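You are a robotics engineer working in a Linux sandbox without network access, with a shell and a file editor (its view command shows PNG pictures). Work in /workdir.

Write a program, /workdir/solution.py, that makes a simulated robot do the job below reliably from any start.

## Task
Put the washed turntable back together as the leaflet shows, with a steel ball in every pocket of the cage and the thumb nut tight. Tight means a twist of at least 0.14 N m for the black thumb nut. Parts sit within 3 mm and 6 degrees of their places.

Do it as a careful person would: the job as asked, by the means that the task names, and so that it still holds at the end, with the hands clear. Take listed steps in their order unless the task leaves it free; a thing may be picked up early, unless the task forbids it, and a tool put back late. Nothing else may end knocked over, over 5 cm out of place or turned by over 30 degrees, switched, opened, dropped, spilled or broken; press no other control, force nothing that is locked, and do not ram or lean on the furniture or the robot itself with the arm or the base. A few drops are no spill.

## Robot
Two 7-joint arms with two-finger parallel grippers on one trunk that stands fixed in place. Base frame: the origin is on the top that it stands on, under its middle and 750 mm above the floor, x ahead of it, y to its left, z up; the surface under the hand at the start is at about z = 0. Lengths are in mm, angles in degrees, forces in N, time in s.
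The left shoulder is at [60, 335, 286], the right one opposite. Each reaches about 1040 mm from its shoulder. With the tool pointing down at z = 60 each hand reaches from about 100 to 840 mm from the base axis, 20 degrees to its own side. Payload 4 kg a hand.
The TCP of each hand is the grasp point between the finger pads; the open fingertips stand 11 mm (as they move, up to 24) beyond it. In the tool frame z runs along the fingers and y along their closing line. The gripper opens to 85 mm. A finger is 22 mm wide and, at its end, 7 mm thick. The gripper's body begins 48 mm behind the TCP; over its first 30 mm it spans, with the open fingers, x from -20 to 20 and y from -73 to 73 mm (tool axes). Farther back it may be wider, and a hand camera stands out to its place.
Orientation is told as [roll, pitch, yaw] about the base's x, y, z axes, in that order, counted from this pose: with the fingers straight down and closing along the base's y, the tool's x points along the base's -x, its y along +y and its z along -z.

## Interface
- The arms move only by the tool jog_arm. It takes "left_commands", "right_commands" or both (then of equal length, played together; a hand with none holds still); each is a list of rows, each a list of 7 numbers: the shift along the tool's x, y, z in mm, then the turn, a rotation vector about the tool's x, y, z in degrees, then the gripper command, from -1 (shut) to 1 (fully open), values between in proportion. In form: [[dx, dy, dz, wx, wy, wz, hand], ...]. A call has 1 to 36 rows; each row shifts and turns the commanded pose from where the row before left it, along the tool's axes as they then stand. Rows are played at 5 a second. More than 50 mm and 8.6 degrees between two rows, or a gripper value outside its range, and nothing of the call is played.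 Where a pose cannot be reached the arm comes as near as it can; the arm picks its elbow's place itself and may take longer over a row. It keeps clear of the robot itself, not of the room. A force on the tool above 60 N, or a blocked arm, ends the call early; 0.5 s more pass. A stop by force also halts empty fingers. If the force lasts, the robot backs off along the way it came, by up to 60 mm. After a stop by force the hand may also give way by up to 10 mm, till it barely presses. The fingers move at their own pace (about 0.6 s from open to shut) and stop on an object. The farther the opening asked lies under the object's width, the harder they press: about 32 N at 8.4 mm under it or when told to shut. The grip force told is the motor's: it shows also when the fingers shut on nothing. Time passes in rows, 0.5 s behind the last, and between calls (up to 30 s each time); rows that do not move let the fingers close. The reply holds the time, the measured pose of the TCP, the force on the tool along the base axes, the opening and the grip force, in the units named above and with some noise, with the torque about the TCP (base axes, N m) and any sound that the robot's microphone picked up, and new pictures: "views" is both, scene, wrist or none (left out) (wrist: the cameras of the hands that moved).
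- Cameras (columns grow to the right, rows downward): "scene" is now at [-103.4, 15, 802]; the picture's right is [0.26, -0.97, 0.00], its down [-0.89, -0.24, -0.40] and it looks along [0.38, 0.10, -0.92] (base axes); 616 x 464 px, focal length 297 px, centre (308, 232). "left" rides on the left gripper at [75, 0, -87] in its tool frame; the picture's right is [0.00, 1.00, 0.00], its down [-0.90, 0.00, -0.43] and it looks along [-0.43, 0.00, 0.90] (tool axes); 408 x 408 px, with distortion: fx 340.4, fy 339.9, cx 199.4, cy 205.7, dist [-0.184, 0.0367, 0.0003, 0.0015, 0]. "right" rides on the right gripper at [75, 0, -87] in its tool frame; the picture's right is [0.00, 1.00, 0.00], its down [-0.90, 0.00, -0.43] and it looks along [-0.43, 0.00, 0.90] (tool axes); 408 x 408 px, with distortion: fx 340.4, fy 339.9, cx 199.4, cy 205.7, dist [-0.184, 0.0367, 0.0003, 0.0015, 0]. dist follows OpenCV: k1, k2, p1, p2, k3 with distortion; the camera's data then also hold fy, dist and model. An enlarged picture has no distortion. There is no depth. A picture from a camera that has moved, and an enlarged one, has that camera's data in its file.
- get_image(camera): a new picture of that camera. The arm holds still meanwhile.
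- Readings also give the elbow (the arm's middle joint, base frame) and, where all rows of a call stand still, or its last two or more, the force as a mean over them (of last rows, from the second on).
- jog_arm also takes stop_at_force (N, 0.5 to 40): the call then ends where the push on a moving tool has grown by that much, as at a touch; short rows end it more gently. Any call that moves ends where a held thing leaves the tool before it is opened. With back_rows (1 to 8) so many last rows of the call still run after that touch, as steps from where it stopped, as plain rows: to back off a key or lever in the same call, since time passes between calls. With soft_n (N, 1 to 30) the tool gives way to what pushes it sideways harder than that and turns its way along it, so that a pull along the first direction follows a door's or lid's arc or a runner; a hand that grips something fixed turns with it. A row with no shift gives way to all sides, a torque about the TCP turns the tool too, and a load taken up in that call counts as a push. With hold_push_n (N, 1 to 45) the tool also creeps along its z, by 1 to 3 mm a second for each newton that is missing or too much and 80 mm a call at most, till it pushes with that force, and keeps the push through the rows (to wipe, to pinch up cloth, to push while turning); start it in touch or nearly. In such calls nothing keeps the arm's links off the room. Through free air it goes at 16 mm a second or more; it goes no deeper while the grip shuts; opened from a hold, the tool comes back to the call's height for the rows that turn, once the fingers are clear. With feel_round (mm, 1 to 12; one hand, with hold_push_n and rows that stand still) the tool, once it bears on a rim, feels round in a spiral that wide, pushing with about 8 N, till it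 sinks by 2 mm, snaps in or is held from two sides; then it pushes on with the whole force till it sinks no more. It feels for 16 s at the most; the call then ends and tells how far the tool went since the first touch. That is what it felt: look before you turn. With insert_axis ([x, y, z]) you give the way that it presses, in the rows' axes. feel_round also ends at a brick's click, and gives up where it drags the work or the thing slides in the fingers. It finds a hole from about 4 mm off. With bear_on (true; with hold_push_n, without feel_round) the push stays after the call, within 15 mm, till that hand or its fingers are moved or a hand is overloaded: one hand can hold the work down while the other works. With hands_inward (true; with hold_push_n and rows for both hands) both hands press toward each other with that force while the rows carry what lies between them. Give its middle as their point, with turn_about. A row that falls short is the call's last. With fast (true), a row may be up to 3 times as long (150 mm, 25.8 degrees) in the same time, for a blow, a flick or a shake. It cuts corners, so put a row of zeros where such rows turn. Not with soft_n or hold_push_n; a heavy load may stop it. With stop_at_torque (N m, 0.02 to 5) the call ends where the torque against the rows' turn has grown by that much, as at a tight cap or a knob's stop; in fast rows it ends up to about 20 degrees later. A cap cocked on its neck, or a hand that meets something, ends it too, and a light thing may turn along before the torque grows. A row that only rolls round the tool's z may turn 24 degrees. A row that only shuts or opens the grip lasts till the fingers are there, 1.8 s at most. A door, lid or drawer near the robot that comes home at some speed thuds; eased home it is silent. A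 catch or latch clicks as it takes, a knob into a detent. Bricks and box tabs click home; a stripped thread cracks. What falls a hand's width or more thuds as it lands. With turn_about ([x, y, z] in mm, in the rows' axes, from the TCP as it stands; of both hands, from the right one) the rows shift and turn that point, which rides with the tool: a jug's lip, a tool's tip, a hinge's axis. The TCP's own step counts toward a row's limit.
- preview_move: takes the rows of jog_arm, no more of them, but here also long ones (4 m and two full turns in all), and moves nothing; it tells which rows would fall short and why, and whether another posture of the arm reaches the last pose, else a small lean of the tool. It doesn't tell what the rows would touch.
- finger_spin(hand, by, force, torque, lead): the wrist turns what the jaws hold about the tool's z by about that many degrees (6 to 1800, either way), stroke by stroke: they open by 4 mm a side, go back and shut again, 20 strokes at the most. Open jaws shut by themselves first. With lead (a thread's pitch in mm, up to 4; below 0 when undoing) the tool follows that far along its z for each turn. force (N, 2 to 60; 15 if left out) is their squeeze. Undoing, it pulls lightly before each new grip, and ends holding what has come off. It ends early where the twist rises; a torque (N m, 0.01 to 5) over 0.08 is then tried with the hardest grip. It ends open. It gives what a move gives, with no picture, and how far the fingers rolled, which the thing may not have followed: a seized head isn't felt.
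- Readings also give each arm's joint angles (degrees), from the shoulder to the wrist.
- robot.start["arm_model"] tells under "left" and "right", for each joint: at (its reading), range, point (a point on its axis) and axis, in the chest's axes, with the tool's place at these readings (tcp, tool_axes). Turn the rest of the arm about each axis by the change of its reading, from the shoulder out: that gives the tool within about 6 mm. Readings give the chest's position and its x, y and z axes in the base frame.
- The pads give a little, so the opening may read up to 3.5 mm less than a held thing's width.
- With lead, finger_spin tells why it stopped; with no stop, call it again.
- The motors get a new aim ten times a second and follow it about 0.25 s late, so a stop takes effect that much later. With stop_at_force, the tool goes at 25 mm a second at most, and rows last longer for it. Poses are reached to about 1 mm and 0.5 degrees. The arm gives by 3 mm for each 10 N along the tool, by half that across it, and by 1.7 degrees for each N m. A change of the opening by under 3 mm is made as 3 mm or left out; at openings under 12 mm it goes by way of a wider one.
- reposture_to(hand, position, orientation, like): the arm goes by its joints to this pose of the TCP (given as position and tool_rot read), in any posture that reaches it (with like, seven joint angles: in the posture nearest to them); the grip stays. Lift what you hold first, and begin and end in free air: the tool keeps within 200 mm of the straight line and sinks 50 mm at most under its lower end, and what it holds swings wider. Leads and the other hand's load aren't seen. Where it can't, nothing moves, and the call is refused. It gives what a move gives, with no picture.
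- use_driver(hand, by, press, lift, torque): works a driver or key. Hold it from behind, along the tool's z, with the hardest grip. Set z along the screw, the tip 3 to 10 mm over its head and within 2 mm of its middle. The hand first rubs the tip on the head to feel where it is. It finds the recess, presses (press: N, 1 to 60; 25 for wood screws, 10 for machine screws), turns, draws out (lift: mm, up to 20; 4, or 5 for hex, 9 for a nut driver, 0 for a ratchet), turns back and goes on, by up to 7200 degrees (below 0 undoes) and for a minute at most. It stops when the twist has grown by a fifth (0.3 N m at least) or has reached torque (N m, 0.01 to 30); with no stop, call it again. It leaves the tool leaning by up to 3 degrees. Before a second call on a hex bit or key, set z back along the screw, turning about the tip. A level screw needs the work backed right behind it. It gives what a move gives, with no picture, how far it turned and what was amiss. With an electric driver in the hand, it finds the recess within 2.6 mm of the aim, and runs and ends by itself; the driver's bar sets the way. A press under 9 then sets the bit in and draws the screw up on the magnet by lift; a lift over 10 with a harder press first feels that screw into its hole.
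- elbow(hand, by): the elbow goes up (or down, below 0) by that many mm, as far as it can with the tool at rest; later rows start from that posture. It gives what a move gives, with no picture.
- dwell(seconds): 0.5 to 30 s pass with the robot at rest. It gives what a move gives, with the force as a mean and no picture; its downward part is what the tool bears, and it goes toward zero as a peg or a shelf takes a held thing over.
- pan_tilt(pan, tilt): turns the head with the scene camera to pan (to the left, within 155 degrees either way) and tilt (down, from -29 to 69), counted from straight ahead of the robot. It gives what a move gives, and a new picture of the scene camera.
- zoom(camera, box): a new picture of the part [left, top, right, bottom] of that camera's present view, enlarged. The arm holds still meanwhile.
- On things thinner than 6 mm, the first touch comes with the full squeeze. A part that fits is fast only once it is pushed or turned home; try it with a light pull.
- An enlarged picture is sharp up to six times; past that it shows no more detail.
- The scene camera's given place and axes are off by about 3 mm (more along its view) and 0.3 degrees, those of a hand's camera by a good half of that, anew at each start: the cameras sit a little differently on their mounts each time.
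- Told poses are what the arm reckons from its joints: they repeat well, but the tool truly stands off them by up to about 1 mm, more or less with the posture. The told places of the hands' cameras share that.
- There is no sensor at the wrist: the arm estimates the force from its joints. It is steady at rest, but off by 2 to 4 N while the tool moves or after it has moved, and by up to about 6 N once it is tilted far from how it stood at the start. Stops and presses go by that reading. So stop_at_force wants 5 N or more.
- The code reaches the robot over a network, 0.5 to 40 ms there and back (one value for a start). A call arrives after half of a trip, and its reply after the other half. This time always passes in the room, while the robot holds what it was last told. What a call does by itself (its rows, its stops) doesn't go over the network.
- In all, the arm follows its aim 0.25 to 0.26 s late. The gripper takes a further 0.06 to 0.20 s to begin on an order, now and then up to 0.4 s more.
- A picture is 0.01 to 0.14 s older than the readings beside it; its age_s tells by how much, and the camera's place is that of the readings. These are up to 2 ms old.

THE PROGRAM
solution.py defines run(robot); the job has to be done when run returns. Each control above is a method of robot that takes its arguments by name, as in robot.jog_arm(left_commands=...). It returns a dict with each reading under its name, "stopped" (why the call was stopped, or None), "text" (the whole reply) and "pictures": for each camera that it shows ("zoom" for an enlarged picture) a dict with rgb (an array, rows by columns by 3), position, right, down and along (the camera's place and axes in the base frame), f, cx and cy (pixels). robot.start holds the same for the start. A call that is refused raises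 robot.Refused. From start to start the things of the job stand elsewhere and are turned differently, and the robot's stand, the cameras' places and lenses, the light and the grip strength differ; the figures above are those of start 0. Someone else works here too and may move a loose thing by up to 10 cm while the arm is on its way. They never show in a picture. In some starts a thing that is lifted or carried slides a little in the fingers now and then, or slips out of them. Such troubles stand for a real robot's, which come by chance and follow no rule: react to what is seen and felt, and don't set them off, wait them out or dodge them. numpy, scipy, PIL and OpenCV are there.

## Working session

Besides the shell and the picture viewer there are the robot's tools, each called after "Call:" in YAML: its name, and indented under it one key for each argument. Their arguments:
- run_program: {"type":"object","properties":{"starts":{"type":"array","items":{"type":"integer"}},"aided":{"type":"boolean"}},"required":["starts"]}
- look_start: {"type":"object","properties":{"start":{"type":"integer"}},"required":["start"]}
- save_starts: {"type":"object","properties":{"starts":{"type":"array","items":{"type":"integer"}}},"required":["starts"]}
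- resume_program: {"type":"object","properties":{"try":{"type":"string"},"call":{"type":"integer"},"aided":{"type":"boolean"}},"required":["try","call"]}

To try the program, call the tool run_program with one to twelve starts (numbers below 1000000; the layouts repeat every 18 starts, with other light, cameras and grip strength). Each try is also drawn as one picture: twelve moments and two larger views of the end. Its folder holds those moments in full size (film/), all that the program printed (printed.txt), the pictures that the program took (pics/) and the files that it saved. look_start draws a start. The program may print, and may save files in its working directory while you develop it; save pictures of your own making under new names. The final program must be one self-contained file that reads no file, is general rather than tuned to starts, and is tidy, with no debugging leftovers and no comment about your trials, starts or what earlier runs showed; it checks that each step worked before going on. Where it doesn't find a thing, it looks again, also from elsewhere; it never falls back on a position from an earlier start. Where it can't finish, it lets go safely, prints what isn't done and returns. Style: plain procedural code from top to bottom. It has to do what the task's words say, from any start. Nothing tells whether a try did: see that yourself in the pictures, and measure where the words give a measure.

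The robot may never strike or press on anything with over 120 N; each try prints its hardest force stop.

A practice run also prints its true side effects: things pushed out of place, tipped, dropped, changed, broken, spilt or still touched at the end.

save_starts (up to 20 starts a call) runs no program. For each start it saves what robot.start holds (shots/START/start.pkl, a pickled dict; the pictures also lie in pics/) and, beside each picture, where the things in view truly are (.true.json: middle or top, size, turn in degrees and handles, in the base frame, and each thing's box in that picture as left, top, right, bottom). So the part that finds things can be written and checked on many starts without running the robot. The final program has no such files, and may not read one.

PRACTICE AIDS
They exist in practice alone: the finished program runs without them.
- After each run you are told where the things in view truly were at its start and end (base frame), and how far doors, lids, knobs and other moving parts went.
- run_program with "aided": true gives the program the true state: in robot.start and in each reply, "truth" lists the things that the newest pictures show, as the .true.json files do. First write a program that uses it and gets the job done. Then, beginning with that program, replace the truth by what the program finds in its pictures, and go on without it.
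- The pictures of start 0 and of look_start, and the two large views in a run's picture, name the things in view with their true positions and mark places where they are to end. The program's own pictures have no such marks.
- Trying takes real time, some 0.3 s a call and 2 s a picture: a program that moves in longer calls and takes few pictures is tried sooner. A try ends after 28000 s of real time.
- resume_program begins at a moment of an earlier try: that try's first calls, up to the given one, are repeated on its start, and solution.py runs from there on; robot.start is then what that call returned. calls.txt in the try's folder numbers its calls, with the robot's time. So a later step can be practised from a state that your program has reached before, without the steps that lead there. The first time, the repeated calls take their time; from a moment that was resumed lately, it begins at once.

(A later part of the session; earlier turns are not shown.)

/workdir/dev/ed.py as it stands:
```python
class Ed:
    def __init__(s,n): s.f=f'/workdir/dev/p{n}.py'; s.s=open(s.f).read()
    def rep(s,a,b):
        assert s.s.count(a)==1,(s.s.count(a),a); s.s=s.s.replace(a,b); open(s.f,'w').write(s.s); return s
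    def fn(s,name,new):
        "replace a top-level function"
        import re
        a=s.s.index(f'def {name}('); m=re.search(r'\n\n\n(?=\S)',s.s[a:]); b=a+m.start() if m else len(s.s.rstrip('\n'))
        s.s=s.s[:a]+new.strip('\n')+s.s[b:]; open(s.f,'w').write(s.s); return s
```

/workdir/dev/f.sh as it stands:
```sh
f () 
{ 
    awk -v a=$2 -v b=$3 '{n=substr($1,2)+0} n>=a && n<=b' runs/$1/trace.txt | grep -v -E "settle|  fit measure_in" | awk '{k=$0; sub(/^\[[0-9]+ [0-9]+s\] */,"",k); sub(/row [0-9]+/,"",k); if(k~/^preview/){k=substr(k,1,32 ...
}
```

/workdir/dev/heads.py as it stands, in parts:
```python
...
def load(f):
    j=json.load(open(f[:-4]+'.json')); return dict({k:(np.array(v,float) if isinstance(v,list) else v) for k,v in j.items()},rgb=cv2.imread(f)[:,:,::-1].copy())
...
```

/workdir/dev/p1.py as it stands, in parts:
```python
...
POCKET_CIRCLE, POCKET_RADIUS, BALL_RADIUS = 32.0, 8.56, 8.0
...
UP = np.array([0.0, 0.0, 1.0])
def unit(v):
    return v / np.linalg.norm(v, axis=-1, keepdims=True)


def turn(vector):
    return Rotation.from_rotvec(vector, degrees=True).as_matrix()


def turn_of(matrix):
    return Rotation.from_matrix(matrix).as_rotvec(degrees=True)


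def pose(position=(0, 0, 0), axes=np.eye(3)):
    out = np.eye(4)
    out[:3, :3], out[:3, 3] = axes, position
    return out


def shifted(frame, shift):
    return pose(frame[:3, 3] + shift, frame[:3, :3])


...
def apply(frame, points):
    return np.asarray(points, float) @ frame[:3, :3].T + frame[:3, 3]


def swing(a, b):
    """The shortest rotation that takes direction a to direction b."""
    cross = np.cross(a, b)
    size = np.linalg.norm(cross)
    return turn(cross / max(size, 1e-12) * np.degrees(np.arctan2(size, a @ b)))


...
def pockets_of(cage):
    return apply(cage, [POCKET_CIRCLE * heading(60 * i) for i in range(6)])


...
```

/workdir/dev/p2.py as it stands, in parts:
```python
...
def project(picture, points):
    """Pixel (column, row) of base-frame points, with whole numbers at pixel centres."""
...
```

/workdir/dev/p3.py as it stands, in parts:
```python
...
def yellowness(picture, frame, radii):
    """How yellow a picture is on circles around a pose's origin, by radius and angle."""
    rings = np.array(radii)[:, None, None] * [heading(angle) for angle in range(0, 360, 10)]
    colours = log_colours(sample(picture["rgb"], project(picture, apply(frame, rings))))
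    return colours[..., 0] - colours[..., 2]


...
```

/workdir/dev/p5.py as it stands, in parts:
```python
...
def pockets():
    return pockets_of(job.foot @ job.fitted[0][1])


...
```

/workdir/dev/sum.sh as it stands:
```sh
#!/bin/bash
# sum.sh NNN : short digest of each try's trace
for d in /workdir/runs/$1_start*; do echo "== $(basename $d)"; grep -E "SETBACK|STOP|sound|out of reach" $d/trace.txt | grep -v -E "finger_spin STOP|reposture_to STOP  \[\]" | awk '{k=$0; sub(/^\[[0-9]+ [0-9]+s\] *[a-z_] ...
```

```bash
cd /workdir && . dev/f.sh; f 030_start50 380 425 230 | head -40; grep -n "survey\|inspect" runs/030_start47/trace.txt | grep -v "  fit" | cut -c1-330 | head -12
```

```text
[380 390s] choose right [ 536.7 -148.2   36.1] [  0.   0.   0. -60.]
[381 390s] choose right [ 484.7 -178.2  146.1] [  0.   0.   0. -60.]
[384 394s]   fit fit_slant nut [ 538.6 -148.6    0.7] t0.6 s0.96 moved [-2.8 10.4 -4.8]
[384 394s]   fit fit_slant nut [ 538.6 -148.6    0.6] t0.9 s0.96 moved [-2.8 10.3 -5. ]
[387 399s]   fit fit_slant nut [ 539.  -148.1    0.3] t1.5 s0.85 moved [-3.  10.9 -3.2]
[387 399s] look_closely nut [ 539.  -148.2   -0. ] t0.0 moved [ 2.4  0.  -0. ]
[389 399s] choose right [ 539.1 -148.2   26.1] [ 0.  0.  0. 15.]
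[394 409s] feel_to left -0.3 err [ 0.2  0.1 -0.3] right [539.3, -148.1, 25.8] [0.2, -0.2, 15.1] F[-1.7, -2.6, 0.9] T[0.57, -0.15, 0.16] gap 41.6/0.0 J[-12, 67, -64, 91, 65, 66, 127]
[395 410s]   closed 19.1 0.0 [-1.4, -3.4, -0.1]
[395 410s] check_grip SETBACK the nut is not in the fingers
[395 410s] pick SETBACK the nut is not in the fingers
[395 410s] LOST nut right [539.4, -148.1, 25.9] [0.2, -0.2, 14.6] F[-1.4, -3.4, -0.1] T[0.71, -0.11, 0.18] gap 19.1/0.0 J[-12, 66, -64, 91, 65, 66, 126]
[398 413s] put_back ok
[413 419s]   fit fit_slant nut [ 572.6 -200.3   -1.2] t1.5 s0.94 moved [-3.1 10.4 -5.2]
[413 419s]   fit fit_slant nut [236.3 -99.    2.6] t20.0 s0.52 moved [-7.3 10.9 -4. ]
[413 419s]   fit fit_slant nut [ 288.  -100.8    5.9] t30.3 s0.53 moved [-8.8  9.4 -3.3]
[413 419s]   fit fit_slant nut [235.2   6.5   6.1] t22.5 s0.57 moved [-7.5  7.9 -3.8]
[413 419s] survey foot [356.1 144.1  10. ] plate[351.7 521.2  10. ] t0.0 nut[ 571.4 -199.7    0. ] t0.0 CHECKPOINT 413 survey
[414 419s] choose left [356.1 144.1 160. ] [ 0.  0.  0. 60.]
[417 429s]   fit fit_foot foot [355.9 144.    9.9] t0.0 s0.97 moved [-0.2 -0.1 -0.1]
[418 429s]   fit height_on_spindle nut [355.8 143.7  84.6] t0.5 s0.26 moved [-0.1 -0.2 -0. ]
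[418 429s] inspect 9 fitted CHECKPOINT 418 inspect
[422 434s] choose right [ 571.4 -199.7   36.1] [  0.   0.   0. -45.]
[423 434s] choose right [ 529.  -242.1  146.1] [  0.   0.   0. -45.]
9:[17 8s] survey foot [357.4 143.1  10. ] plate[355.3 504.3  10. ] t0.0 hub[422.5 -17.1  10. ] t0.0 cage[441.6 323.3  10. ] t0.0 nut[211.2  91.9  10. ] t0.0 collar[ 345.3 -202.3   10. ] t0.0 ball[406.7 -71.   10. ] t0.0 ball[212.1 167.1  10. ] t0.0 ball[272.4 305.5  10. ] t0.0 ball[199.1   7.6  10. ] t0.0 ball[ 202.5 -187.5   10
41:[78 106s] inspect 1 fitted CHECKPOINT 78 inspect
63:[115 140s] inspect 2 fitted CHECKPOINT 115 inspect
85:[151 168s] inspect 3 fitted CHECKPOINT 151 inspect
107:[187 196s] inspect 4 fitted CHECKPOINT 187 inspect
129:[223 226s] inspect 5 fitted CHECKPOINT 223 inspect
151:[259 264s] inspect 4 fitted CHECKPOINT 259 inspect
161:[275 272s] survey foot [355.  144.2  10. ] plate[354.2 505.7  10. ] t0.0 hub[421.5 -15.7  10. ] t0.0 nut[210.1  93.3  10. ] t0.0 collar[ 344.3 -200.9   10. ] t0.0 ball[ 300.3 -152.8   10. ] t0.0 CHECKPOINT 275 survey
165:[280 289s] inspect 6 fitted CHECKPOINT 280 inspect
187:[315 322s] inspect 7 fitted CHECKPOINT 315 inspect
208:[349 353s] inspect 8 fitted CHECKPOINT 349 inspect
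231:[385 388s] inspect 9 fitted CHECKPOINT 385 inspect
```

```bash
cd /workdir && cat dev/t_log.py; grep -n "def pocket_filled" -A22 dev/p3.py dev/p2.py | cut -d- -f3- ; . dev/f.sh; f 030_start47 225 282 220; python3 dev/t_log.py 500 3 030_start47:223 030_start47:259 030_start47:280
```

```text
# t_log.py size cols run:call...   draws the last logged fit of those calls ('<' after a call: the picture before it)
import sys,pickle,re; sys.path.insert(0,'dev')
from t_fit import *
def logged(run,n,back=0):
    L=pickle.load(open('runs/'+run+'/log.pkl','rb')); i=max(i for i,l in enumerate(L) if l[0]<=n)-back
    n,who,p,parts,held=L[i]; return n,who,dict(p,rgb=cv2.imdecode(p['rgb'],1)),parts,held
if __name__=='__main__':
    size,cols=int(sys.argv[1]),int(sys.argv[2]); ims=[]
    for a in sys.argv[3:]:
        run,n=a.split(':'); n,who,p,parts,held=logged(run,int(n.strip('-')),n.count('-')); im=cv2.resize(p['rgb'][:,:,::-1],(size,size),interpolation=cv2.INTER_AREA)
        if who!='look_closely' or p['rgb'].shape[0]==408:
          for k,f in p.get('fits',[])[-1:]: im=draw(p,k,f,p.get('others',()),size=size)
        cv2.putText(im,f'{run[4:]} {n} {who}',(2,12),0,.4,(255,0,255),1); ims.append(im)
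    cv2.imwrite('tmp/m.png',grid(ims,cols))
dev/p3.py:133:def pocket_filled(picture, pocket):
    """Whether a ball sits in a pocket: its edge mirrors the yellow cage all round, and its middle is grey."""
    middle = pocket + BALL_RADIUS * UP
    facing = pose(middle, swing(UP, unit(picture["position"] - middle)))
    edge = yellowness(picture, facing, [5, 5.6, 6.2, 6.8, 7.4]).max(0)
    return np.percentile(edge, 20) - np.median(yellowness(picture, facing, [1, 2, 3])) > 0.1
[227 231s] choose left [ 201.4 -186.    36.3] [ 0.  0.  0. 45.]
[228 231s] choose left [ 158.9 -143.6  146.3] [ 0.  0.  0. 45.]
[234 241s] look_closely ball [ 200.6 -185.2   10. ] t0.0 moved [-0.8  0.8  0. ]
[236 241s] choose left [ 200.6 -185.2   36.3] [ 0. -0.  0. 45.]
[239 246s] feel_to left -0.3 err [ 0.3 -0.2 -0.3] left [200.9, -185.4, 36.0] [0.1, 0.1, 45.0] F[0.1, 0.4, 1.8] T[0.0, 0.15, -0.04] gap 29.7/0.1 J[-92, -50, -153, 86, -28, 50, 84]
[240 247s]   closed 16.0 30.9 [0.1, 0.0, 1.8]
[242 248s] measure_in_hand ball [-0.4  0.2 28.3] axis [0.1 0.1] gap 16.0
[242 248s] pick CHECKPOINT 242 pick('ball',)
[244 248s] choose left [379.1 167.3  67.8] [ 0.   0.   0.  45.5]
[247 255s] measure_in_hand ball [-0.2  0.2 28.1] axis [0.1 0.1] gap 16.0
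[248 255s]   fit fit_foot foot [355.  144.2   9.9] t0.0 s0.98 moved [-1.4 -0.3 -0.1]
[249 255s]   fit measure_cage cage [355.4 144.3  35.3] t0.3 s0.91 moved [ 0.4  0.1 -0.7]
[252 259s] feel_to left 0.4 err [-0.   0.   0.4] left [377.4, 167.2, 68.2] [0.1, 0.1, 46.2] F[1.1, -0.4, -0.3] T[0.18, 0.3, 0.01] gap 16.0/30.6 J[-135, -32, -151, 121, -28, 34, 138]
[255 262s] choose left [394.  166.7 175. ] [ 0.  0.  0. 30.]
[258 264s]   fit fit_foot foot [355.  144.2  10. ] t0.0 s0.98 moved [ 0. -0.  0.]
[259 264s]   fit measure_cage cage [354.6 143.8  37.5] t0.6 s0.88 moved [-0.4 -0.3  1.5]
[259 264s] inspect 4 fitted CHECKPOINT 259 inspect
[260 264s]    preview row 17: joint 1, 7 at its end (1 is at the shoulder); short by 21.0 mm and 
[275 272s]   fit fit_slant nut [209.9  93.3  10.3] t0.9 s0.94 moved [-2.7 10.4 -4.8]
[275 272s]   fit fit_slant nut [231.  -99.4  15.8] t21.8 s0.54 moved [-7.6  9.  -4. ]
[275 272s]   fit fit_slant nut [291.2 -36.3  15.6] t33.2 s0.51 moved [-4.5 18.5 -2.7]
[275 272s]   fit fit_slant nut [ 288.8 -104.5    7.1] t35.4 s0.50 moved [-10.1   7.7  -2.5]
[275 272s]   fit fit_slant collar [ 348.9 -202.9    2.2] t2.1 s0.95 moved [-1.2  6.  -2.9]
[275 272s]   fit fit_slant collar [ 247.3 -101.4    4.9] t34.7 s0.81 moved [ 3.   4.2 -1.5]
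[275 272s]   fit fit_slant collar [301.7 -45.9   6.4] t36.4 s0.79 moved [ 2.9  5.5 -1.3]
[275 272s]   fit fit_slant collar [ 246.1 -101.6    1.6] t11.8 s0.82 moved [-2.9  6.9 -2.6]
[275 272s] survey foot [355.  144.2  10. ] plate[354.2 505.7  10. ] t0.0 hub[421.5 -15.7  10. ] t0.0 nut[210.1  93.3  10. ] t0.0 collar[ 344.3 -200.9   10. ] t0.0 ball[ 300.3 -152.8   10. ] t0.0 CHECKPOINT 275 survey
[276 272s] choose left [355.  189.2 175. ] [ 0.  0.  0. 90.]
[279 289s]   fit fit_foot foot [356.7 144.9  10. ] t0.0 s0.99 moved [ 1.6  0.7 -0. ]
[280 289s]   fit measure_cage cage [356.9 145.   35.5] t0.5 s0.86 moved [ 0.2  0.1 -0.5]
[280 289s] inspect 6 fitted CHECKPOINT 280 inspect
```

View /workdir/tmp/m.png

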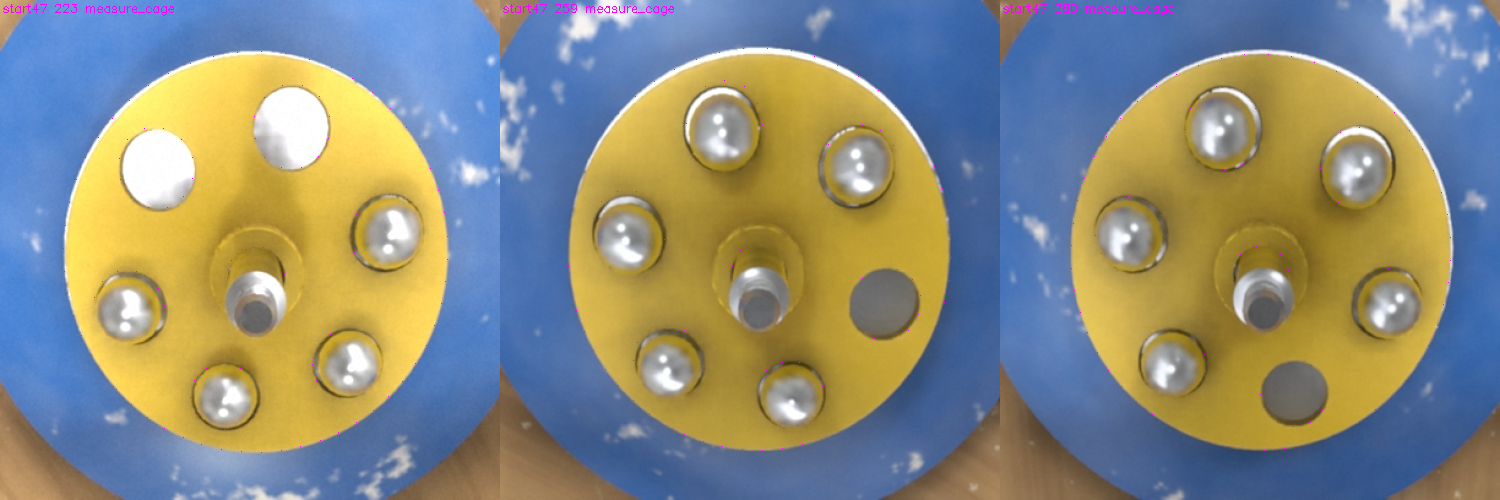

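```bash
cd /workdir && grep -n "def yellowness" -A10 dev/p3.py dev/p2.py | cut -d- -f3-; head -20 dev/t_fit.py; cat > dev/t_pocket.py <<'EOF'
import sys,pickle,glob; sys.path.insert(0,'dev')
from t_fit import *
out=[]
for d in sorted(glob.glob('runs/02[125]_start*')+glob.glob('runs/03*_start*')):
    try: L=pickle.load(open(d+'/log.pkl','rb'))
    except Exception as e: continue
    for i,(n,who,p,parts,held) in enumerate(L):
        if who!='measure_cage' or held or 'fits' not in p: continue
        k,f=p['fits'][-1]
        foot=[fr for kk,fr in parts if kk=='foot'][0]
        p=dict(p,rgb=cv2.imdecode(p['rgb'],1))
        if np.percentile(yellowness(p, shifted(f, 6 * UP), [18, 21, 43]), 75)<0.35: continue
        cage=pose([*f[:2,3],foot[2,3]+26],turn(turn_of(f[:3,:3])*UP))
        for pk in pockets_of(cage):
            middle=pk+8*UP
            facing=pose(middle,swing(UP,unit(p['position']-middle)))
            # crop
            g=np.linspace(-12,12,64); X,Y=np.meshgrid(g,g)
            pts=apply(facing,np.stack([X,Y,0*X],-1).reshape(-1,3)); px=project(p,pts).reshape(64,64,2).astype(np.float32)
            crop=cv2.remap(p['rgb'],px[...,0],px[...,1],cv2.INTER_LINEAR)
            edge = yellowness(p, facing, [5, 5.6, 6.2, 6.8, 7.4]).max(0)
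            s=np.percentile(edge, 20) - np.median(yellowness(p, facing, [1, 2, 3]))
            rings=yellowness(p,facing,np.arange(0.5,12,0.5))
            out.append(dict(run=d[5:],n=n,s=s,crop=crop,rings=rings,dz=f[2,3]-foot[2,3]-26))
pickle.dump(out,open('tmp/pockets.pkl','wb'))
S=np.array([o['s'] for o in out]); print(len(S)); h,e=np.histogram(S,np.arange(-.1,.7,.025)); print([(round(a,3),b) for a,b in zip(e,h)])
EOF
python3 dev/t_pocket.py
```

```text
dev/p3.py:126:def yellowness(picture, frame, radii):
    """How yellow a picture is on circles around a pose's origin, by radius and angle."""
    rings = np.array(radii)[:, None, None] * [heading(angle) for angle in range(0, 360, 10)]
    colours = log_colours(sample(picture["rgb"], project(picture, apply(frame, rings))))
    return colours[..., 0] - colours[..., 2]


def pocket_filled(picture, pocket):
    """Whether a ball sits in a pocket: its edge mirrors the yellow cage all round, and its middle is grey."""
    middle = pocket + BALL_RADIUS * UP
    facing = pose(middle, swing(UP, unit(picture["position"] - middle)))
import pickle,sys,time
exec(open('dev/p1.py').read()+open('dev/p2.py').read())
def draw(p,kind,frame,others=(),size=200):
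    im=p['rgb'][:,:,::-1].copy()
    px,n,sh=visible_edges(dict(p,mask=gripper_mask(p)),kind,frame,others)
    s=size/im.shape[0]; im=cv2.resize(im,None,fx=s,fy=s,interpolation=cv2.INTER_AREA)
    for u in px[sh][::2]: im[int((u[1]+.5)*s),int((u[0]+.5)*s)]=(255,0,255)
    return im
def grid(ims,n):
    ims=list(ims)
    while len(ims)%n: ims.append(0*ims[0])
    return np.vstack([np.hstack(ims[i:i+n]) for i in range(0,len(ims),n)])
if __name__=='__main__':
    D=[pickle.load(open(f'data/s{i}.pkl','rb')) for i in range(18)]
    for kind in sys.argv[1:]:
        ims=[];out=[];t0=time.time()
        for i,d in enumerate(D):
            for t,h,q,z,ps in d['looks']:
                if not t['name'].endswith(kind) or np.hypot(*(ps[0]-t['centre'])[:2])>20: continue
                c=np.array(t['centre']); top=c+[1.5,-1.5,(8 if kind=='ball' else RIMS[kind][0][1])-t['size'][2]/2]Traceback (most recent call last):
  File "/workdir/dev/t_pocket.py", line 12, in <module>
    if np.percentile(yellowness(p, shifted(f, 6 * UP), [18, 21, 43]), 75)<0.35: continue
                     ^^^^^^^^^^
NameError: name 'yellowness' is not defined
```

```bash
cd /workdir && sed -i "s#^from t_fit import \*#from t_fit import *\nexec(open('dev/p3.py').read())#" dev/t_pocket.py && python3 dev/t_pocket.py && cat > /tmp/v.py <<'EOF'
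import pickle,numpy as np,cv2
O=pickle.load(open('/workdir/tmp/pockets.pkl','rb'))
O.sort(key=lambda o:o['s'])
S=np.array([o['s'] for o in O])
i=np.searchsorted(S,0.1)
sel=O[i-36:i+36]
ims=[]
for o in sel:
    im=cv2.resize(o['crop'][:,:,::-1],(110,110),interpolation=cv2.INTER_CUBIC).copy()
    cv2.putText(im,f"{o['s']:.2f} {o['run'][9:]}",(1,10),0,.38,(0,0,255),1); ims.append(im)
cv2.imwrite('/workdir/tmp/m.png',np.vstack([np.hstack(ims[i:i+12]) for i in range(0,72,12)]))
EOF
python3 /tmp/v.py
```

```text
1374
[(np.float64(-0.1), np.int64(8)), (np.float64(-0.075), np.int64(17)), (np.float64(-0.05), np.int64(42)), (np.float64(-0.025), np.int64(250)), (np.float64(-0.0), np.int64(357)), (np.float64(0.025), np.int64(8)), (np.float64(0.05), np.int64(1)), (np.float64(0.075), np.int64(2)), (np.float64(0.1), np.int64(1)), (np.float64(0.125), np.int64(4)), (np.float64(0.15), np.int64(8)), (np.float64(0.175), np.int64(1)), (np.float64(0.2), np.int64(0)), (np.float64(0.225), np.int64(4)), (np.float64(0.25), np.int64(6)), (np.float64(0.275), np.int64(6)), (np.float64(0.3), np.int64(13)), (np.float64(0.325), np.int64(21)), (np.float64(0.35), np.int64(10)), (np.float64(0.375), np.int64(11)), (np.float64(0.4), np.int64(21)), (np.float64(0.425), np.int64(26)), (np.float64(0.45), np.int64(29)), (np.float64(0.475), np.int64(29)), (np.float64(0.5), np.int64(27)), (np.float64(0.525), np.int64(26)), (np.float64(0.55), np.int64(34)), (np.float64(0.575), np.int64(33)), (np.float64(0.6), np.int64(34)), (np.float64(0.625), np.int64(43)), (np.float64(0.65), np.int64(34))]
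```

View /workdir/tmp/m.png

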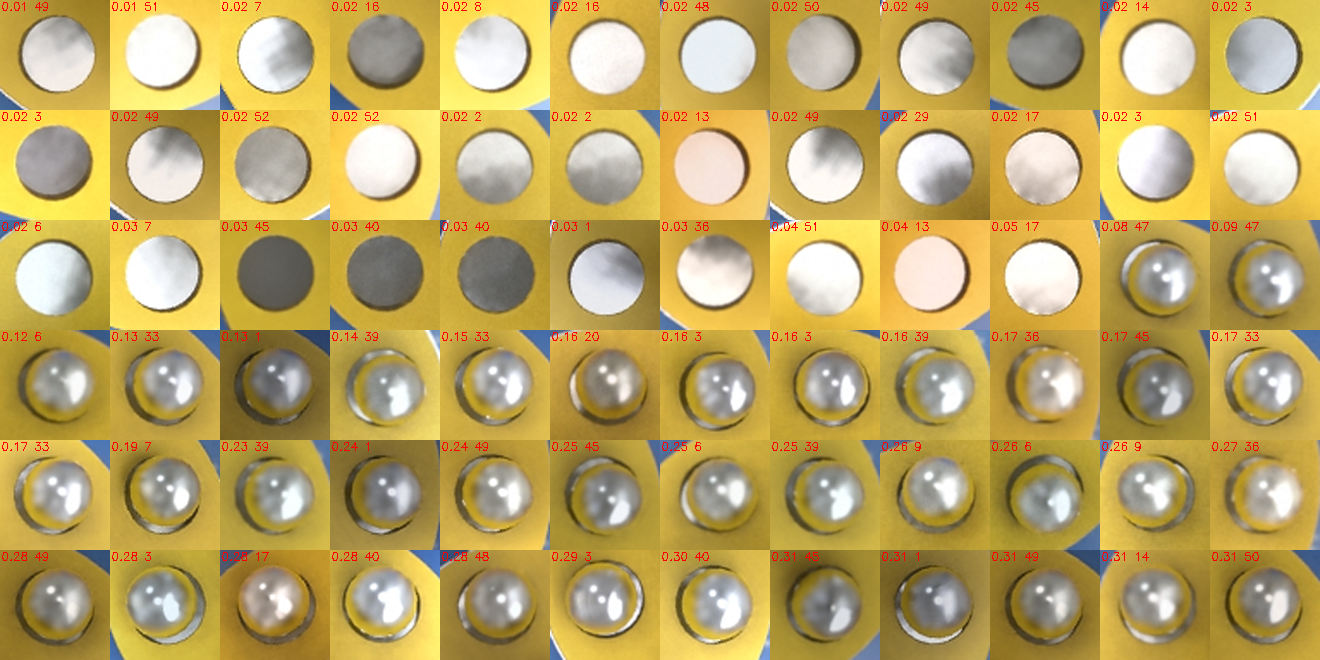

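```bash
cd /workdir && cat > /tmp/v.py <<'EOF'
import pickle,numpy as np,cv2
O=pickle.load(open('/workdir/tmp/pockets.pkl','rb'))
R=np.arange(0.5,12,0.5)
lab=np.array([o['s']>0.07 for o in O])
for share in (0.25,0.35,0.5):
  for red in (np.mean,np.median):
    v=[]
    for o in O:
        y=o['rings']; grey=np.median(y[R<=3]); cage=np.median(y[R>=10])
        first=R[np.argmax((y-grey>share*(cage-grey))|(R[:,None]>11),0)]
        v.append(red(first))
    v=np.array(v); print(share,red.__name__,'balls',np.percentile(v[lab],[0,1,50,99,100]).round(2),'empty',np.percentile(v[~lab],[0,1,50,99,100]).round(2))
c=np.array([np.median(o['rings'][R>=10])-np.median(o['rings'][R<=3]) for o in O]); print(np.percentile(c,[0,1,50,100]))
EOF
python3 /tmp/v.py
```

```text
0.25 mean balls [5.44 5.73 6.01 6.28 6.36] empty [7.6  7.69 8.22 8.6  8.65]
0.25 median balls [5.25 5.5  6.   6.5  6.5 ] empty [8.  8.  8.5 8.5 8.5]
0.35 mean balls [5.88 5.98 6.25 6.49 6.58] empty [7.79 7.87 8.32 8.68 8.71]
0.35 median balls [5.5  5.75 6.25 6.5  6.5 ] empty [8.   8.25 8.5  8.5  8.5 ]
0.5 mean balls [6.24 6.28 6.54 6.78 6.88] empty [8.03 8.08 8.44 8.75 8.79]
0.5 median balls [5.75 6.   6.5  7.   7.  ] empty [8.25 8.5  8.5  8.75 9.  ]
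[0.61437035 0.75716244 0.93285084 1.1913445 ]
```

```bash
cd /workdir && cat > /tmp/e.py <<'EOF'
import sys; sys.path.insert(0,'dev')
from ed import Ed
Ed(3).fn('pocket_filled','''
def pocket_filled(picture, pocket):
    """Whether a ball sits in a pocket: its edge mirrors the yellow cage, which narrows the grey patch there."""
    middle, radii = pocket + BALL_RADIUS * UP, np.arange(0.5, 12, 0.5)
    rings = yellowness(picture, pose(middle, swing(UP, unit(picture["position"] - middle))), radii)
    grey, cage = np.median(rings[radii <= 3]), np.median(rings[radii >= 10])
    patch = np.median(radii[np.argmax(rings > grey + 0.35 * (cage - grey), 0)])
    return cage - grey > 0.3 and 4.5 < patch < 7.25
''')
EOF
python3 /tmp/e.py && sed -i "s/rings=rings,/rings=rings,new=pocket_filled(p,pk),/" dev/t_pocket.py && python3 dev/t_pocket.py >/dev/null && python3 -c "
import pickle
O=pickle.load(open('tmp/pockets.pkl','rb')); print('disagree',sum(o['new']!=(o['s']>0.07) for o in O),len(O))" && python3 dev/build.py dev
```

```text
disagree 0 1374
built 1559 lines; long: []
```

Call:
run_program:
  starts: [37,40,54,55,56,57,58,59]

```text
start 37: the program ran to its end; ended at 822 s after 626 calls; force stops 0; side effects: none; picture: runs/031_start37/film.png
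truly, at the start (base frame, mm): turntable foot middle [356.0, 144.0, 54.0], turned -90.0 degrees; yellow ball cage middle [243.0, 342.0, 17.0], turned 178.0 degrees; steel ball middle [289.0, -189.0, 18.0], turned 5.0 degrees; steel ball middle [483.0, -131.0, 18.0], turned 127.0 degrees; steel ball middle [432.0, -94.0, 18.0], turned -165.0 degrees; steel ball middle [324.0, -181.0, 18.0], turned -60.0 degrees; turntable hub middle [427.0, -3.0, 22.0], turned -111.0 degrees; brass collar middle [138.0, 69.0, 4.0], turned 128.0 degrees; white turntable plate middle [443.0, 501.0, 37.0], turned 12.0 degrees; black thumb nut middle [541.0, -124.0, 7.0], turned -50.0 degrees; turntable ware board middle [356.0, 144.0, 6.0], turned -90.0 degrees; turntable leaflet middle [620.0, 130.0, 133.0], turned -90.0 degrees
truly, at the end (base frame, mm): turntable foot middle [356.0, 144.0, 54.0], turned -90.0 degrees; yellow ball cage middle [356.0, 145.0, 43.0], turned -177.0 degrees; white turntable plate middle [356.0, 145.0, 85.0], turned 51.0 degrees
Setback: the nut is not where it was
Setback: the nut is not tight
The turntable is together; the nut took a twist of 0.34 N m.

start 40: the program ran to its end; ended at 758 s after 542 calls; force stops 0; side effects: none; picture: runs/031_start40/film.png
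truly, at the start (base frame, mm): turntable foot middle [356.0, 144.0, 54.0], turned -90.0 degrees; yellow ball cage middle [179.0, 287.0, 15.0], turned -68.0 degrees; steel ball middle [378.0, 295.0, 18.0], turned -155.0 degrees; steel ball middle [502.0, -161.0, 18.0], turned 68.0 degrees; steel ball middle [326.0, -57.0, 18.0], turned -70.0 degrees; steel ball middle [265.0, -196.0, 18.0], turned 110.0 degrees; turntable hub middle [442.0, -50.0, 22.0], turned 9.0 degrees; brass collar middle [200.0, -13.0, 14.0], turned -40.0 degrees; white turntable plate middle [370.0, 458.0, 37.0], turned -53.0 degrees; black thumb nut middle [190.0, -148.0, 14.0], turned -94.0 degrees; turntable leaflet middle [620.0, 130.0, 133.0], turned -90.0 degrees; turntable ware board middle [356.0, 144.0, 6.0], turned -90.0 degrees
truly, at the end (base frame, mm): turntable foot middle [355.0, 144.0, 54.0], turned -90.0 degrees; steel ball middle [364.0, 174.0, 44.0], turned -125.0 degrees; steel ball middle [333.0, 166.0, 44.0], turned -65.0 degrees; turntable hub middle [355.0, 144.0, 64.0], turned 16.0 degrees; white turntable plate middle [356.0, 143.0, 85.0], turned -19.0 degrees
The turntable is together; the nut took a twist of 0.49 N m.

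start 54: the program ran to its end; ended at 840 s after 642 calls; force stops 0; side effects: none; picture: runs/031_start54/film.png
truly, at the start (base frame, mm): turntable foot middle [356.0, 44.0, 54.0], turned -90.0 degrees; yellow ball cage middle [415.0, 243.0, 17.0], turned -109.0 degrees; steel ball middle [466.0, 47.0, 18.0], turned -172.0 degrees; steel ball middle [489.0, -235.0, 18.0], turned 29.0 degrees; turntable hub middle [440.0, -138.0, 22.0], turned -71.0 degrees; brass collar middle [52.0, -116.0, 4.0], turned -177.0 degrees; white turntable plate middle [426.0, 429.0, 37.0], turned -95.0 degrees; black thumb nut middle [325.0, -283.0, 17.0], turned -138.0 degrees; turntable leaflet middle [620.0, 30.0, 133.0], turned -90.0 degrees; turntable ware board middle [356.0, 44.0, 6.0], turned -90.0 degrees
truly, at the end (base frame, mm): turntable foot middle [356.0, 44.0, 54.0], turned -90.0 degrees; yellow ball cage middle [356.0, 45.0, 43.0], turned -114.0 degrees; steel ball middle [375.0, 18.0, 44.0], turned 166.0 degrees; turntable hub middle [355.0, 44.0, 64.0], turned -68.0 degrees; white turntable plate middle [356.0, 45.0, 85.0], turned -60.0 degrees
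Setback: the nut is not tight
Setback: the nut is not tight
The turntable is together; the nut took a twist of 0.19 N m.

start 55: the program ran to its end; ended at 834 s after 643 calls; force stops 0; side effects: none; picture: runs/031_start55/film.png
truly, at the start (base frame, mm): turntable foot middle [356.0, 144.0, 54.0], turned -90.0 degrees; yellow ball cage middle [243.0, 342.0, 17.0], turned 178.0 degrees; steel ball middle [483.0, -131.0, 18.0], turned 127.0 degrees; steel ball middle [432.0, -94.0, 18.0], turned -165.0 degrees; steel ball middle [324.0, -181.0, 18.0], turned -60.0 degrees; turntable hub middle [427.0, -3.0, 22.0], turned -111.0 degrees; brass collar middle [138.0, 69.0, 4.0], turned 128.0 degrees; white turntable plate middle [443.0, 501.0, 37.0], turned 12.0 degrees; black thumb nut middle [541.0, -124.0, 7.0], turned -50.0 degrees; turntable leaflet middle [620.0, 130.0, 133.0], turned -90.0 degrees; turntable ware board middle [356.0, 144.0, 6.0], turned -90.0 degrees
truly, at the end (base frame, mm): turntable foot middle [356.0, 144.0, 54.0], turned -90.0 degrees; white turntable plate middle [356.0, 145.0, 85.0], turned 51.0 degrees
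Setback: the cage is not in the fingers
Setback: the nut is not tight
The turntable is together; the nut took a twist of 0.21 N m.

start 56: the program ran to its end; ended at 720 s after 534 calls; force stops 0; side effects: none; picture: runs/031_start56/film.png
truly, at the start (base frame, mm): turntable foot middle [393.0, 167.0, 54.0], turned 167.0 degrees; yellow ball cage middle [168.0, 230.0, 14.0], turned -177.0 degrees; steel ball middle [357.0, -207.0, 18.0], turned 132.0 degrees; steel ball middle [503.0, -149.0, 18.0], turned -40.0 degrees; steel ball middle [245.0, 147.0, 18.0], turned 127.0 degrees; steel ball middle [472.0, -186.0, 18.0], turned -115.0 degrees; turntable hub middle [412.0, -32.0, 22.0], turned -80.0 degrees; brass collar middle [255.0, -128.0, 14.0], turned 45.0 degrees; white turntable plate middle [368.0, 408.0, 37.0], turned 21.0 degrees; black thumb nut middle [158.0, -37.0, 7.0], turned -79.0 degrees; turntable ware board middle [356.0, 144.0, 6.0], turned -90.0 degrees; turntable leaflet middle [620.0, 130.0, 133.0], turned -90.0 degrees
truly, at the end (base frame, mm): turntable foot middle [393.0, 167.0, 54.0], turned 167.0 degrees; yellow ball cage middle [393.0, 167.0, 43.0], turned 142.0 degrees; steel ball middle [389.0, 135.0, 44.0], turned 74.0 degrees; turntable hub middle [393.0, 167.0, 64.0], turned -77.0 degrees; white turntable plate middle [393.0, 167.0, 85.0], turned 54.0 degrees
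The turntable is together; the nut took a twist of 0.40 N m.

start 57: the program ran to its end; ended at 760 s after 560 calls; force stops 0; side effects: none; picture: runs/031_start57/film.png
truly, at the start (base frame, mm): turntable foot middle [356.0, 144.0, 54.0], turned -90.0 degrees; yellow ball cage middle [192.0, 345.0, 17.0], turned -85.0 degrees; steel ball middle [469.0, 272.0, 18.0], turned 41.0 degrees; steel ball middle [334.0, -159.0, 18.0], turned 20.0 degrees; steel ball middle [426.0, 310.0, 18.0], turned 28.0 degrees; steel ball middle [422.0, -171.0, 18.0], turned -145.0 degrees; turntable hub middle [315.0, -23.0, 24.0], turned 120.0 degrees; brass collar middle [283.0, -132.0, 14.0], turned -123.0 degrees; white turntable plate middle [464.0, 498.0, 37.0], turned -67.0 degrees; black thumb nut middle [257.0, -193.0, 17.0], turned -30.0 degrees; turntable leaflet middle [620.0, 130.0, 133.0], turned -90.0 degrees; turntable ware board middle [356.0, 144.0, 6.0], turned -90.0 degrees
truly, at the end (base frame, mm): turntable foot middle [356.0, 144.0, 54.0], turned -90.0 degrees; steel ball middle [350.0, 176.0, 44.0], turned 95.0 degrees; steel ball middle [380.0, 165.0, 44.0], turned 23.0 degrees; turntable hub middle [356.0, 144.0, 64.0], turned 124.0 degrees; white turntable plate middle [356.0, 144.0, 85.0], turned -23.0 degrees
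The turntable is together; the nut took a twist of 0.23 N m.

start 58: the program ran to its end; ended at 745 s after 562 calls; force stops 0; side effects: none; picture: runs/031_start58/film.png
truly, at the start (base frame, mm): turntable foot middle [356.0, 144.0, 54.0], turned -90.0 degrees; yellow ball cage middle [179.0, 287.0, 15.0], turned -68.0 degrees; steel ball middle [378.0, 295.0, 18.0], turned -155.0 degrees; steel ball middle [333.0, -156.0, 18.0], turned -38.0 degrees; steel ball middle [502.0, -161.0, 18.0], turned 68.0 degrees; steel ball middle [326.0, -57.0, 18.0], turned -70.0 degrees; turntable hub middle [442.0, -50.0, 22.0], turned 9.0 degrees; brass collar middle [200.0, -13.0, 14.0], turned -40.0 degrees; white turntable plate middle [370.0, 458.0, 37.0], turned -53.0 degrees; black thumb nut middle [190.0, -148.0, 14.0], turned -94.0 degrees; turntable leaflet middle [620.0, 130.0, 133.0], turned -90.0 degrees; turntable ware board middle [356.0, 144.0, 6.0], turned -90.0 degrees
truly, at the end (base frame, mm): turntable foot middle [356.0, 144.0, 54.0], turned -90.0 degrees; steel ball middle [387.0, 151.0, 44.0], turned 173.0 degrees; turntable hub middle [355.0, 144.0, 64.0], turned 14.0 degrees; white turntable plate middle [356.0, 145.0, 85.0], turned -18.0 degrees
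Setback: the nut is not where it was
The turntable is together; the nut took a twist of 0.35 N m.

start 59: the program ran to its end; ended at 698 s after 538 calls; force stops 0; side effects: none; picture: runs/031_start59/film.png
truly, at the start (base frame, mm): turntable foot middle [356.0, 144.0, 54.0], turned -90.0 degrees; yellow ball cage middle [281.0, 314.0, 17.0], turned -90.0 degrees; steel ball middle [498.0, -140.0, 18.0], turned 37.0 degrees; steel ball middle [233.0, 17.0, 18.0], turned 113.0 degrees; steel ball middle [161.0, -143.0, 8.0], turned 138.0 degrees; steel ball middle [467.0, -205.0, 18.0], turned -55.0 degrees; steel ball middle [452.0, -10.0, 18.0], turned 104.0 degrees; turntable hub middle [371.0, -208.0, 22.0], turned 29.0 degrees; brass collar middle [402.0, 18.0, 14.0], turned -144.0 degrees; white turntable plate middle [455.0, 495.0, 37.0], turned -88.0 degrees; black thumb nut middle [177.0, -9.0, 7.0], turned -87.0 degrees; turntable ware board middle [356.0, 144.0, 6.0], turned -90.0 degrees; turntable leaflet middle [623.0, 77.0, 133.0], turned -90.0 degrees
truly, at the end (base frame, mm): turntable foot middle [356.0, 144.0, 54.0], turned -90.0 degrees; yellow ball cage middle [355.0, 144.0, 43.0], turned -85.0 degrees; steel ball middle [353.0, 177.0, 44.0], turned 65.0 degrees; brass collar middle [356.0, 144.0, 80.0], turned -141.0 degrees; white turntable plate middle [356.0, 144.0, 85.0], turned -48.0 degrees
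The turntable is together; the nut took a twist of 0.43 N m.
```

```bash
cd /workdir; dev/sum.sh 031 170; for s in 37 54 55 57; do echo "=== $s"; grep -E "twist_of_roll|finger_spin|height_on_spindle nut" runs/031_start$s/trace.txt | cut -c1-330; done
```

```text
== 031_start37
[379 372s] look_closely SETBACK the nut is not where it was
[428 430s]     jog_arm STOP stopped in row 6 (right hand): FORCE []
[429 432s]     jog_arm STOP the right tool went since the first touch: [0.0, 0.1, -1.2] stopped in row 2 (right hand): it sank and bears again, or is held from two sides;
[516 675s] tighten SETBACK the nut is not tight
== 031_start40
[410 416s]     jog_arm STOP stopped in row 6 (left hand): FORCE []
[411 418s]     jog_arm STOP the left tool went since the first touch: [-0.3, -0.5, -1.1] []
== 031_start54
[477 626s] tighten SETBACK the nut is not tight
== 031_start55
[61 96s] check_grip SETBACK the cage is not in the fingers
[535 688s] tighten SETBACK the nut is not tight
== 031_start56
== 031_start57
[428 429s]     jog_arm STOP stopped in row 6 (left hand): FORCE []
== 031_start58
[382 378s] look_closely SETBACK the nut is not where it was
[427 427s]     jog_arm STOP stopped in row 5 (left hand): FORCE []
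== 031_start59
=== 37
[396 390s]   fit height_on_spindle nut [355.8 143.8  84. ] t0.2 s0.17 moved [-0.1 -0.  -0.6]
[431 440s]   fit height_on_spindle nut [355.4 145.2  92. ] t0.5 s0.86 moved [0.1 0.  7.4]
[438 445s]   fit height_on_spindle nut [355.5 145.2  92.4] t0.4 s0.89 moved [-0.2  0.2  7.8]
[450 453s]     finger_spin STOP fingers rolled: 950.0 strokes: 6 []
[458 524s]   fit height_on_spindle nut [355.9 145.2  89. ] t0.6 s0.86 moved [0.2 0.1 4.4]
[465 531s]     finger_spin STOP fingers rolled: 950.0 strokes: 6 []
[473 604s]   fit height_on_spindle nut [356.  145.3  85.7] t0.4 s0.87 moved [0.2 0.2 1.1]
[482 612s]     finger_spin STOP fingers rolled: 243.0 strokes: 4 stopped: the twist at the wrist rose to the torque asked for []
[490 646s]   fit height_on_spindle nut [355.8 145.5  84.8] t0.4 s0.90 moved [0.1 0.2 0.2]
[504 661s] twist_of_roll -0.13 [-0.02, -0.05, -0.08, -0.07, -0.1, -0.22, -0.13, -0.11, -0.15]
[514 672s] twist_of_roll -0.09 [-0.02, -0.07, -0.1, -0.07, -0.07, -0.1, -0.04, -0.09, -0.18]
[543 700s]     finger_spin STOP fingers rolled: 2.0 strokes: 2 stopped: the twist at the wrist rose to the torque asked for []
[551 718s]   fit height_on_spindle nut [355.8 143.5  84.7] t0.4 s0.91 moved [ 0.  -0.2  0.1]
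[565 733s] twist_of_roll -0.03 [-0.15, -0.11, -0.05, -0.01, -0.05, -0.03, -0.01, -0.06, -0.04]
[575 744s] twist_of_roll 0.31 [0.1, 0.13, 0.17, 0.23, 0.34, 0.3, 0.31, 0.32, 0.33]
=== 54
[394 402s]   fit height_on_spindle nut [356.5  44.3  92.3] t0.8 s0.88 moved [0.  0.  7.7]
[401 406s]   fit height_on_spindle nut [356.2  44.5  92.9] t0.3 s0.89 moved [-0.3  0.2  8.3]
[410 413s]     finger_spin STOP fingers rolled: 980.0 strokes: 6 []
[418 484s]   fit height_on_spindle nut [356.4  44.8  89.9] t0.1 s0.84 moved [0.1 0.3 5.3]
[427 492s]     finger_spin STOP fingers rolled: 980.0 strokes: 6 []
[435 564s]   fit height_on_spindle nut [356.5  44.8  86. ] t0.8 s0.93 moved [0.  0.1 1.4]
[441 570s]     finger_spin STOP fingers rolled: 187.0 strokes: 3 stopped: the twist at the wrist rose to the torque asked for []
[449 596s]   fit height_on_spindle nut [356.3  44.5  85.2] t0.3 s0.91 moved [-0.1  0.1  0.6]
[465 612s] twist_of_roll -0.10 [-0.16, -0.16, -0.16, -0.24, -0.08, -0.14, -0.03, -0.08, -0.04]
[475 624s] twist_of_roll 0.01 [0.03, 0.08, 0.07, 0.08, 0.02, 0.03, 0.05, -0.01, -0.1]
[501 648s]     finger_spin STOP fingers rolled: 2.0 strokes: 2 stopped: the twist at the wrist rose to the torque asked for []
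[509 667s]   fit height_on_spindle nut [355.4  44.3  84.1] t0.6 s0.91 moved [-0.1 -0.2 -0.5]
[526 684s] twist_of_roll 0.01 [0.03, 0.01, 0.03, 0.05, 0.01, 0.01, -0.02, 0.0, 0.01]
[536 695s] twist_of_roll 0.13 [0.1, 0.13, 0.14, 0.23, 0.22, 0.1, 0.09, 0.09, 0.05]
[564 722s]     finger_spin STOP fingers rolled: 2.0 strokes: 2 stopped: the twist at the wrist rose to the torque asked for []
[572 740s]   fit height_on_spindle nut [355.1  44.4  84.3] t0.8 s0.94 moved [-0.1 -0.3 -0.3]
[586 756s] twist_of_roll -0.01 [0.05, 0.03, 0.01, -0.01, 0.02, 0.03, 0.0, -0.04, -0.07]
[596 767s] twist_of_roll 0.18 [0.08, 0.15, 0.23, 0.22, 0.27, 0.23, 0.19, 0.05, 0.12]
=== 55
[450 457s]   fit height_on_spindle nut [355.3 144.3  92.5] t0.7 s0.90 moved [-0.   0.3  7.9]
[457 461s]   fit height_on_spindle nut [355.2 144.2  92.8] t0.4 s0.88 moved [-0.3  0.2  8.2]
[469 471s]     finger_spin STOP fingers rolled: 960.0 strokes: 6 []
[477 542s]   fit height_on_spindle nut [355.2 144.1  89.3] t0.3 s0.82 moved [0.1 0.2 4.7]
[484 547s]     finger_spin STOP fingers rolled: 950.0 strokes: 6 []
[492 618s]   fit height_on_spindle nut [355.3 144.1  86.5] t0.0 s0.90 moved [0.1 0.4 1.9]
[501 625s]     finger_spin STOP fingers rolled: 243.0 strokes: 4 stopped: the twist at the wrist rose to the torque asked for []
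[509 659s]   fit height_on_spindle nut [355.5 144.1  85.6] t0.2 s0.88 moved [0.  0.4 1. ]
[523 674s] twist_of_roll 0.07 [0.13, 0.11, 0.07, 0.1, 0.07, 0.1, 0.05, 0.02, 0.06]
[533 685s] twist_of_roll 0.14 [0.26, 0.25, 0.2, 0.18, 0.14, 0.14, 0.14, 0.15, 0.08]
[562 712s]     finger_spin STOP fingers rolled: 0.0 strokes: 2 stopped: the twist at the wrist rose to the torque asked for []
[570 731s]   fit height_on_spindle nut [355.4 142.7  84.6] t0.4 s0.94 moved [-0.1 -0.3  0. ]
[585 746s] twist_of_roll -0.07 [-0.16, -0.2, -0.21, -0.04, -0.04, 0.01, -0.11, -0.16, -0.09]
[595 758s] twist_of_roll 0.14 [0.12, 0.0, 0.06, 0.15, 0.14, 0.1, 0.18, 0.11, 0.15]
=== 57
[429 431s]   fit height_on_spindle nut [356.1 144.9  91.1] t0.5 s0.90 moved [-0.2 -0.2  6.5]
[436 435s]   fit height_on_spindle nut [356.  144.8  91.2] t0.4 s0.88 moved [-0.2 -0.2  6.6]
[448 445s]     finger_spin STOP fingers rolled: 800.0 strokes: 5 []
[456 512s]   fit height_on_spindle nut [356.1 144.5  89. ] t0.7 s0.82 moved [ 0.1 -0.3  4.4]
[465 520s]     finger_spin STOP fingers rolled: 800.0 strokes: 5 []
[473 588s]   fit height_on_spindle nut [356.2 144.9  85.9] t0.6 s0.85 moved [ 0.  -0.2  1.3]
[479 593s]     finger_spin STOP fingers rolled: 530.0 strokes: 5 stopped: the twist at the wrist rose to the torque asked for []
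[487 654s]   fit height_on_spindle nut [356.1 144.7  84.4] t0.3 s0.80 moved [ 0.2 -0.3 -0.2]
[501 669s] twist_of_roll -0.13 [-0.07, -0.09, -0.1, -0.14, -0.11, -0.11, -0.15, -0.09, -0.17]
[511 680s] twist_of_roll 0.10 [0.01, 0.1, 0.17, 0.07, 0.13, 0.18, 0.12, 0.02, 0.08]
```

```bash
cd /workdir && for d in runs/030_start* runs/031_start*; do echo -n "$(basename $d) grip: "; grep "  closed" $d/trace.txt | awk '{printf "%s ", $5}'; echo; done; cat runs/031_start54/printed.txt | tail -20 | cut -c1-300; grep -n "finger_spin" -A3 runs/031_start54/calls.txt | cut -c1-260 | head -30
```

```text
030_start46 grip: 0.1 33.7 23.2 23.5 21.7 24.3 27.7 26.1 33.3 28.3 27.5 31.1 
030_start47 grip: 42.5 28.5 27.0 27.2 30.5 30.9 26.8 42.2 42.1 34.6 40.6 
030_start48 grip: 30.0 21.4 24.4 21.6 22.5 22.0 22.1 24.4 30.2 26.5 28.5 
030_start49 grip: 41.2 27.4 26.8 30.3 28.9 26.5 30.7 35.7 41.7 41.6 40.0 
030_start50 grip: 36.2 25.6 26.3 26.9 23.8 23.6 24.6 36.9 36.2 0.0 31.6 34.3 
030_start51 grip: 28.6 24.3 25.2 26.7 24.5 24.8 24.8 26.1 26.8 27.2 29.7 
030_start52 grip: 41.6 28.1 26.5 27.2 28.3 30.5 26.0 41.3 41.4 35.9 40.2 
030_start53 grip: 30.1 24.0 23.6 28.8 24.3 26.6 25.2 36.0 36.2 30.4 33.8 
031_start37 grip: 18.0 16.5 15.9 16.6 14.8 15.5 15.1 18.1 21.4 17.7 18.4 
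031_start40 grip: 34.4 22.5 22.9 27.0 22.2 24.2 25.4 29.3 27.8 29.0 31.9 
031_start54 grip: 22.8 15.8 18.5 15.5 16.5 17.3 15.2 22.2 18.4 18.6 20.1 
031_start55 grip: 0.0 17.5 14.2 14.7 18.0 16.1 14.9 15.1 22.0 21.8 18.0 19.2 
031_start56 grip: 31.8 24.7 29.1 25.0 28.8 26.0 27.9 38.5 33.1 31.3 36.1 
031_start57 grip: 19.6 17.2 16.1 16.6 17.0 17.2 18.8 20.0 19.2 20.2 20.9 
031_start58 grip: 29.3 22.9 23.3 22.3 23.5 23.9 20.8 25.5 24.3 24.4 26.7 
031_start59 grip: 28.8 24.6 27.7 28.7 22.9 23.4 26.5 29.6 29.1 28.4 33.5 
Setback: the nut is not tight
Setback: the nut is not tight
The turntable is together; the nut took a twist of 0.19 N m.
410:410 477.3 s finger_spin
411-411 478.2 s jog_arm
412-412 479.5 s jog_arm
413-413 483.1 s jog_arm
--
427:427 557.1 s finger_spin
428-428 558.1 s jog_arm
429-429 559.4 s jog_arm
430-430 562.8 s jog_arm
--
441:441 588.6 s finger_spin
442-442 589.5 s jog_arm
443-443 590.8 s jog_arm
444-444 594.1 s jog_arm
--
501:501 659.6 s finger_spin
502-502 660.5 s jog_arm
503-503 661.9 s jog_arm
504-504 665.2 s jog_arm
--
564:564 733.4 s finger_spin
565-565 734.3 s jog_arm
566-566 735.6 s jog_arm
567-567 738.9 s jog_arm
```

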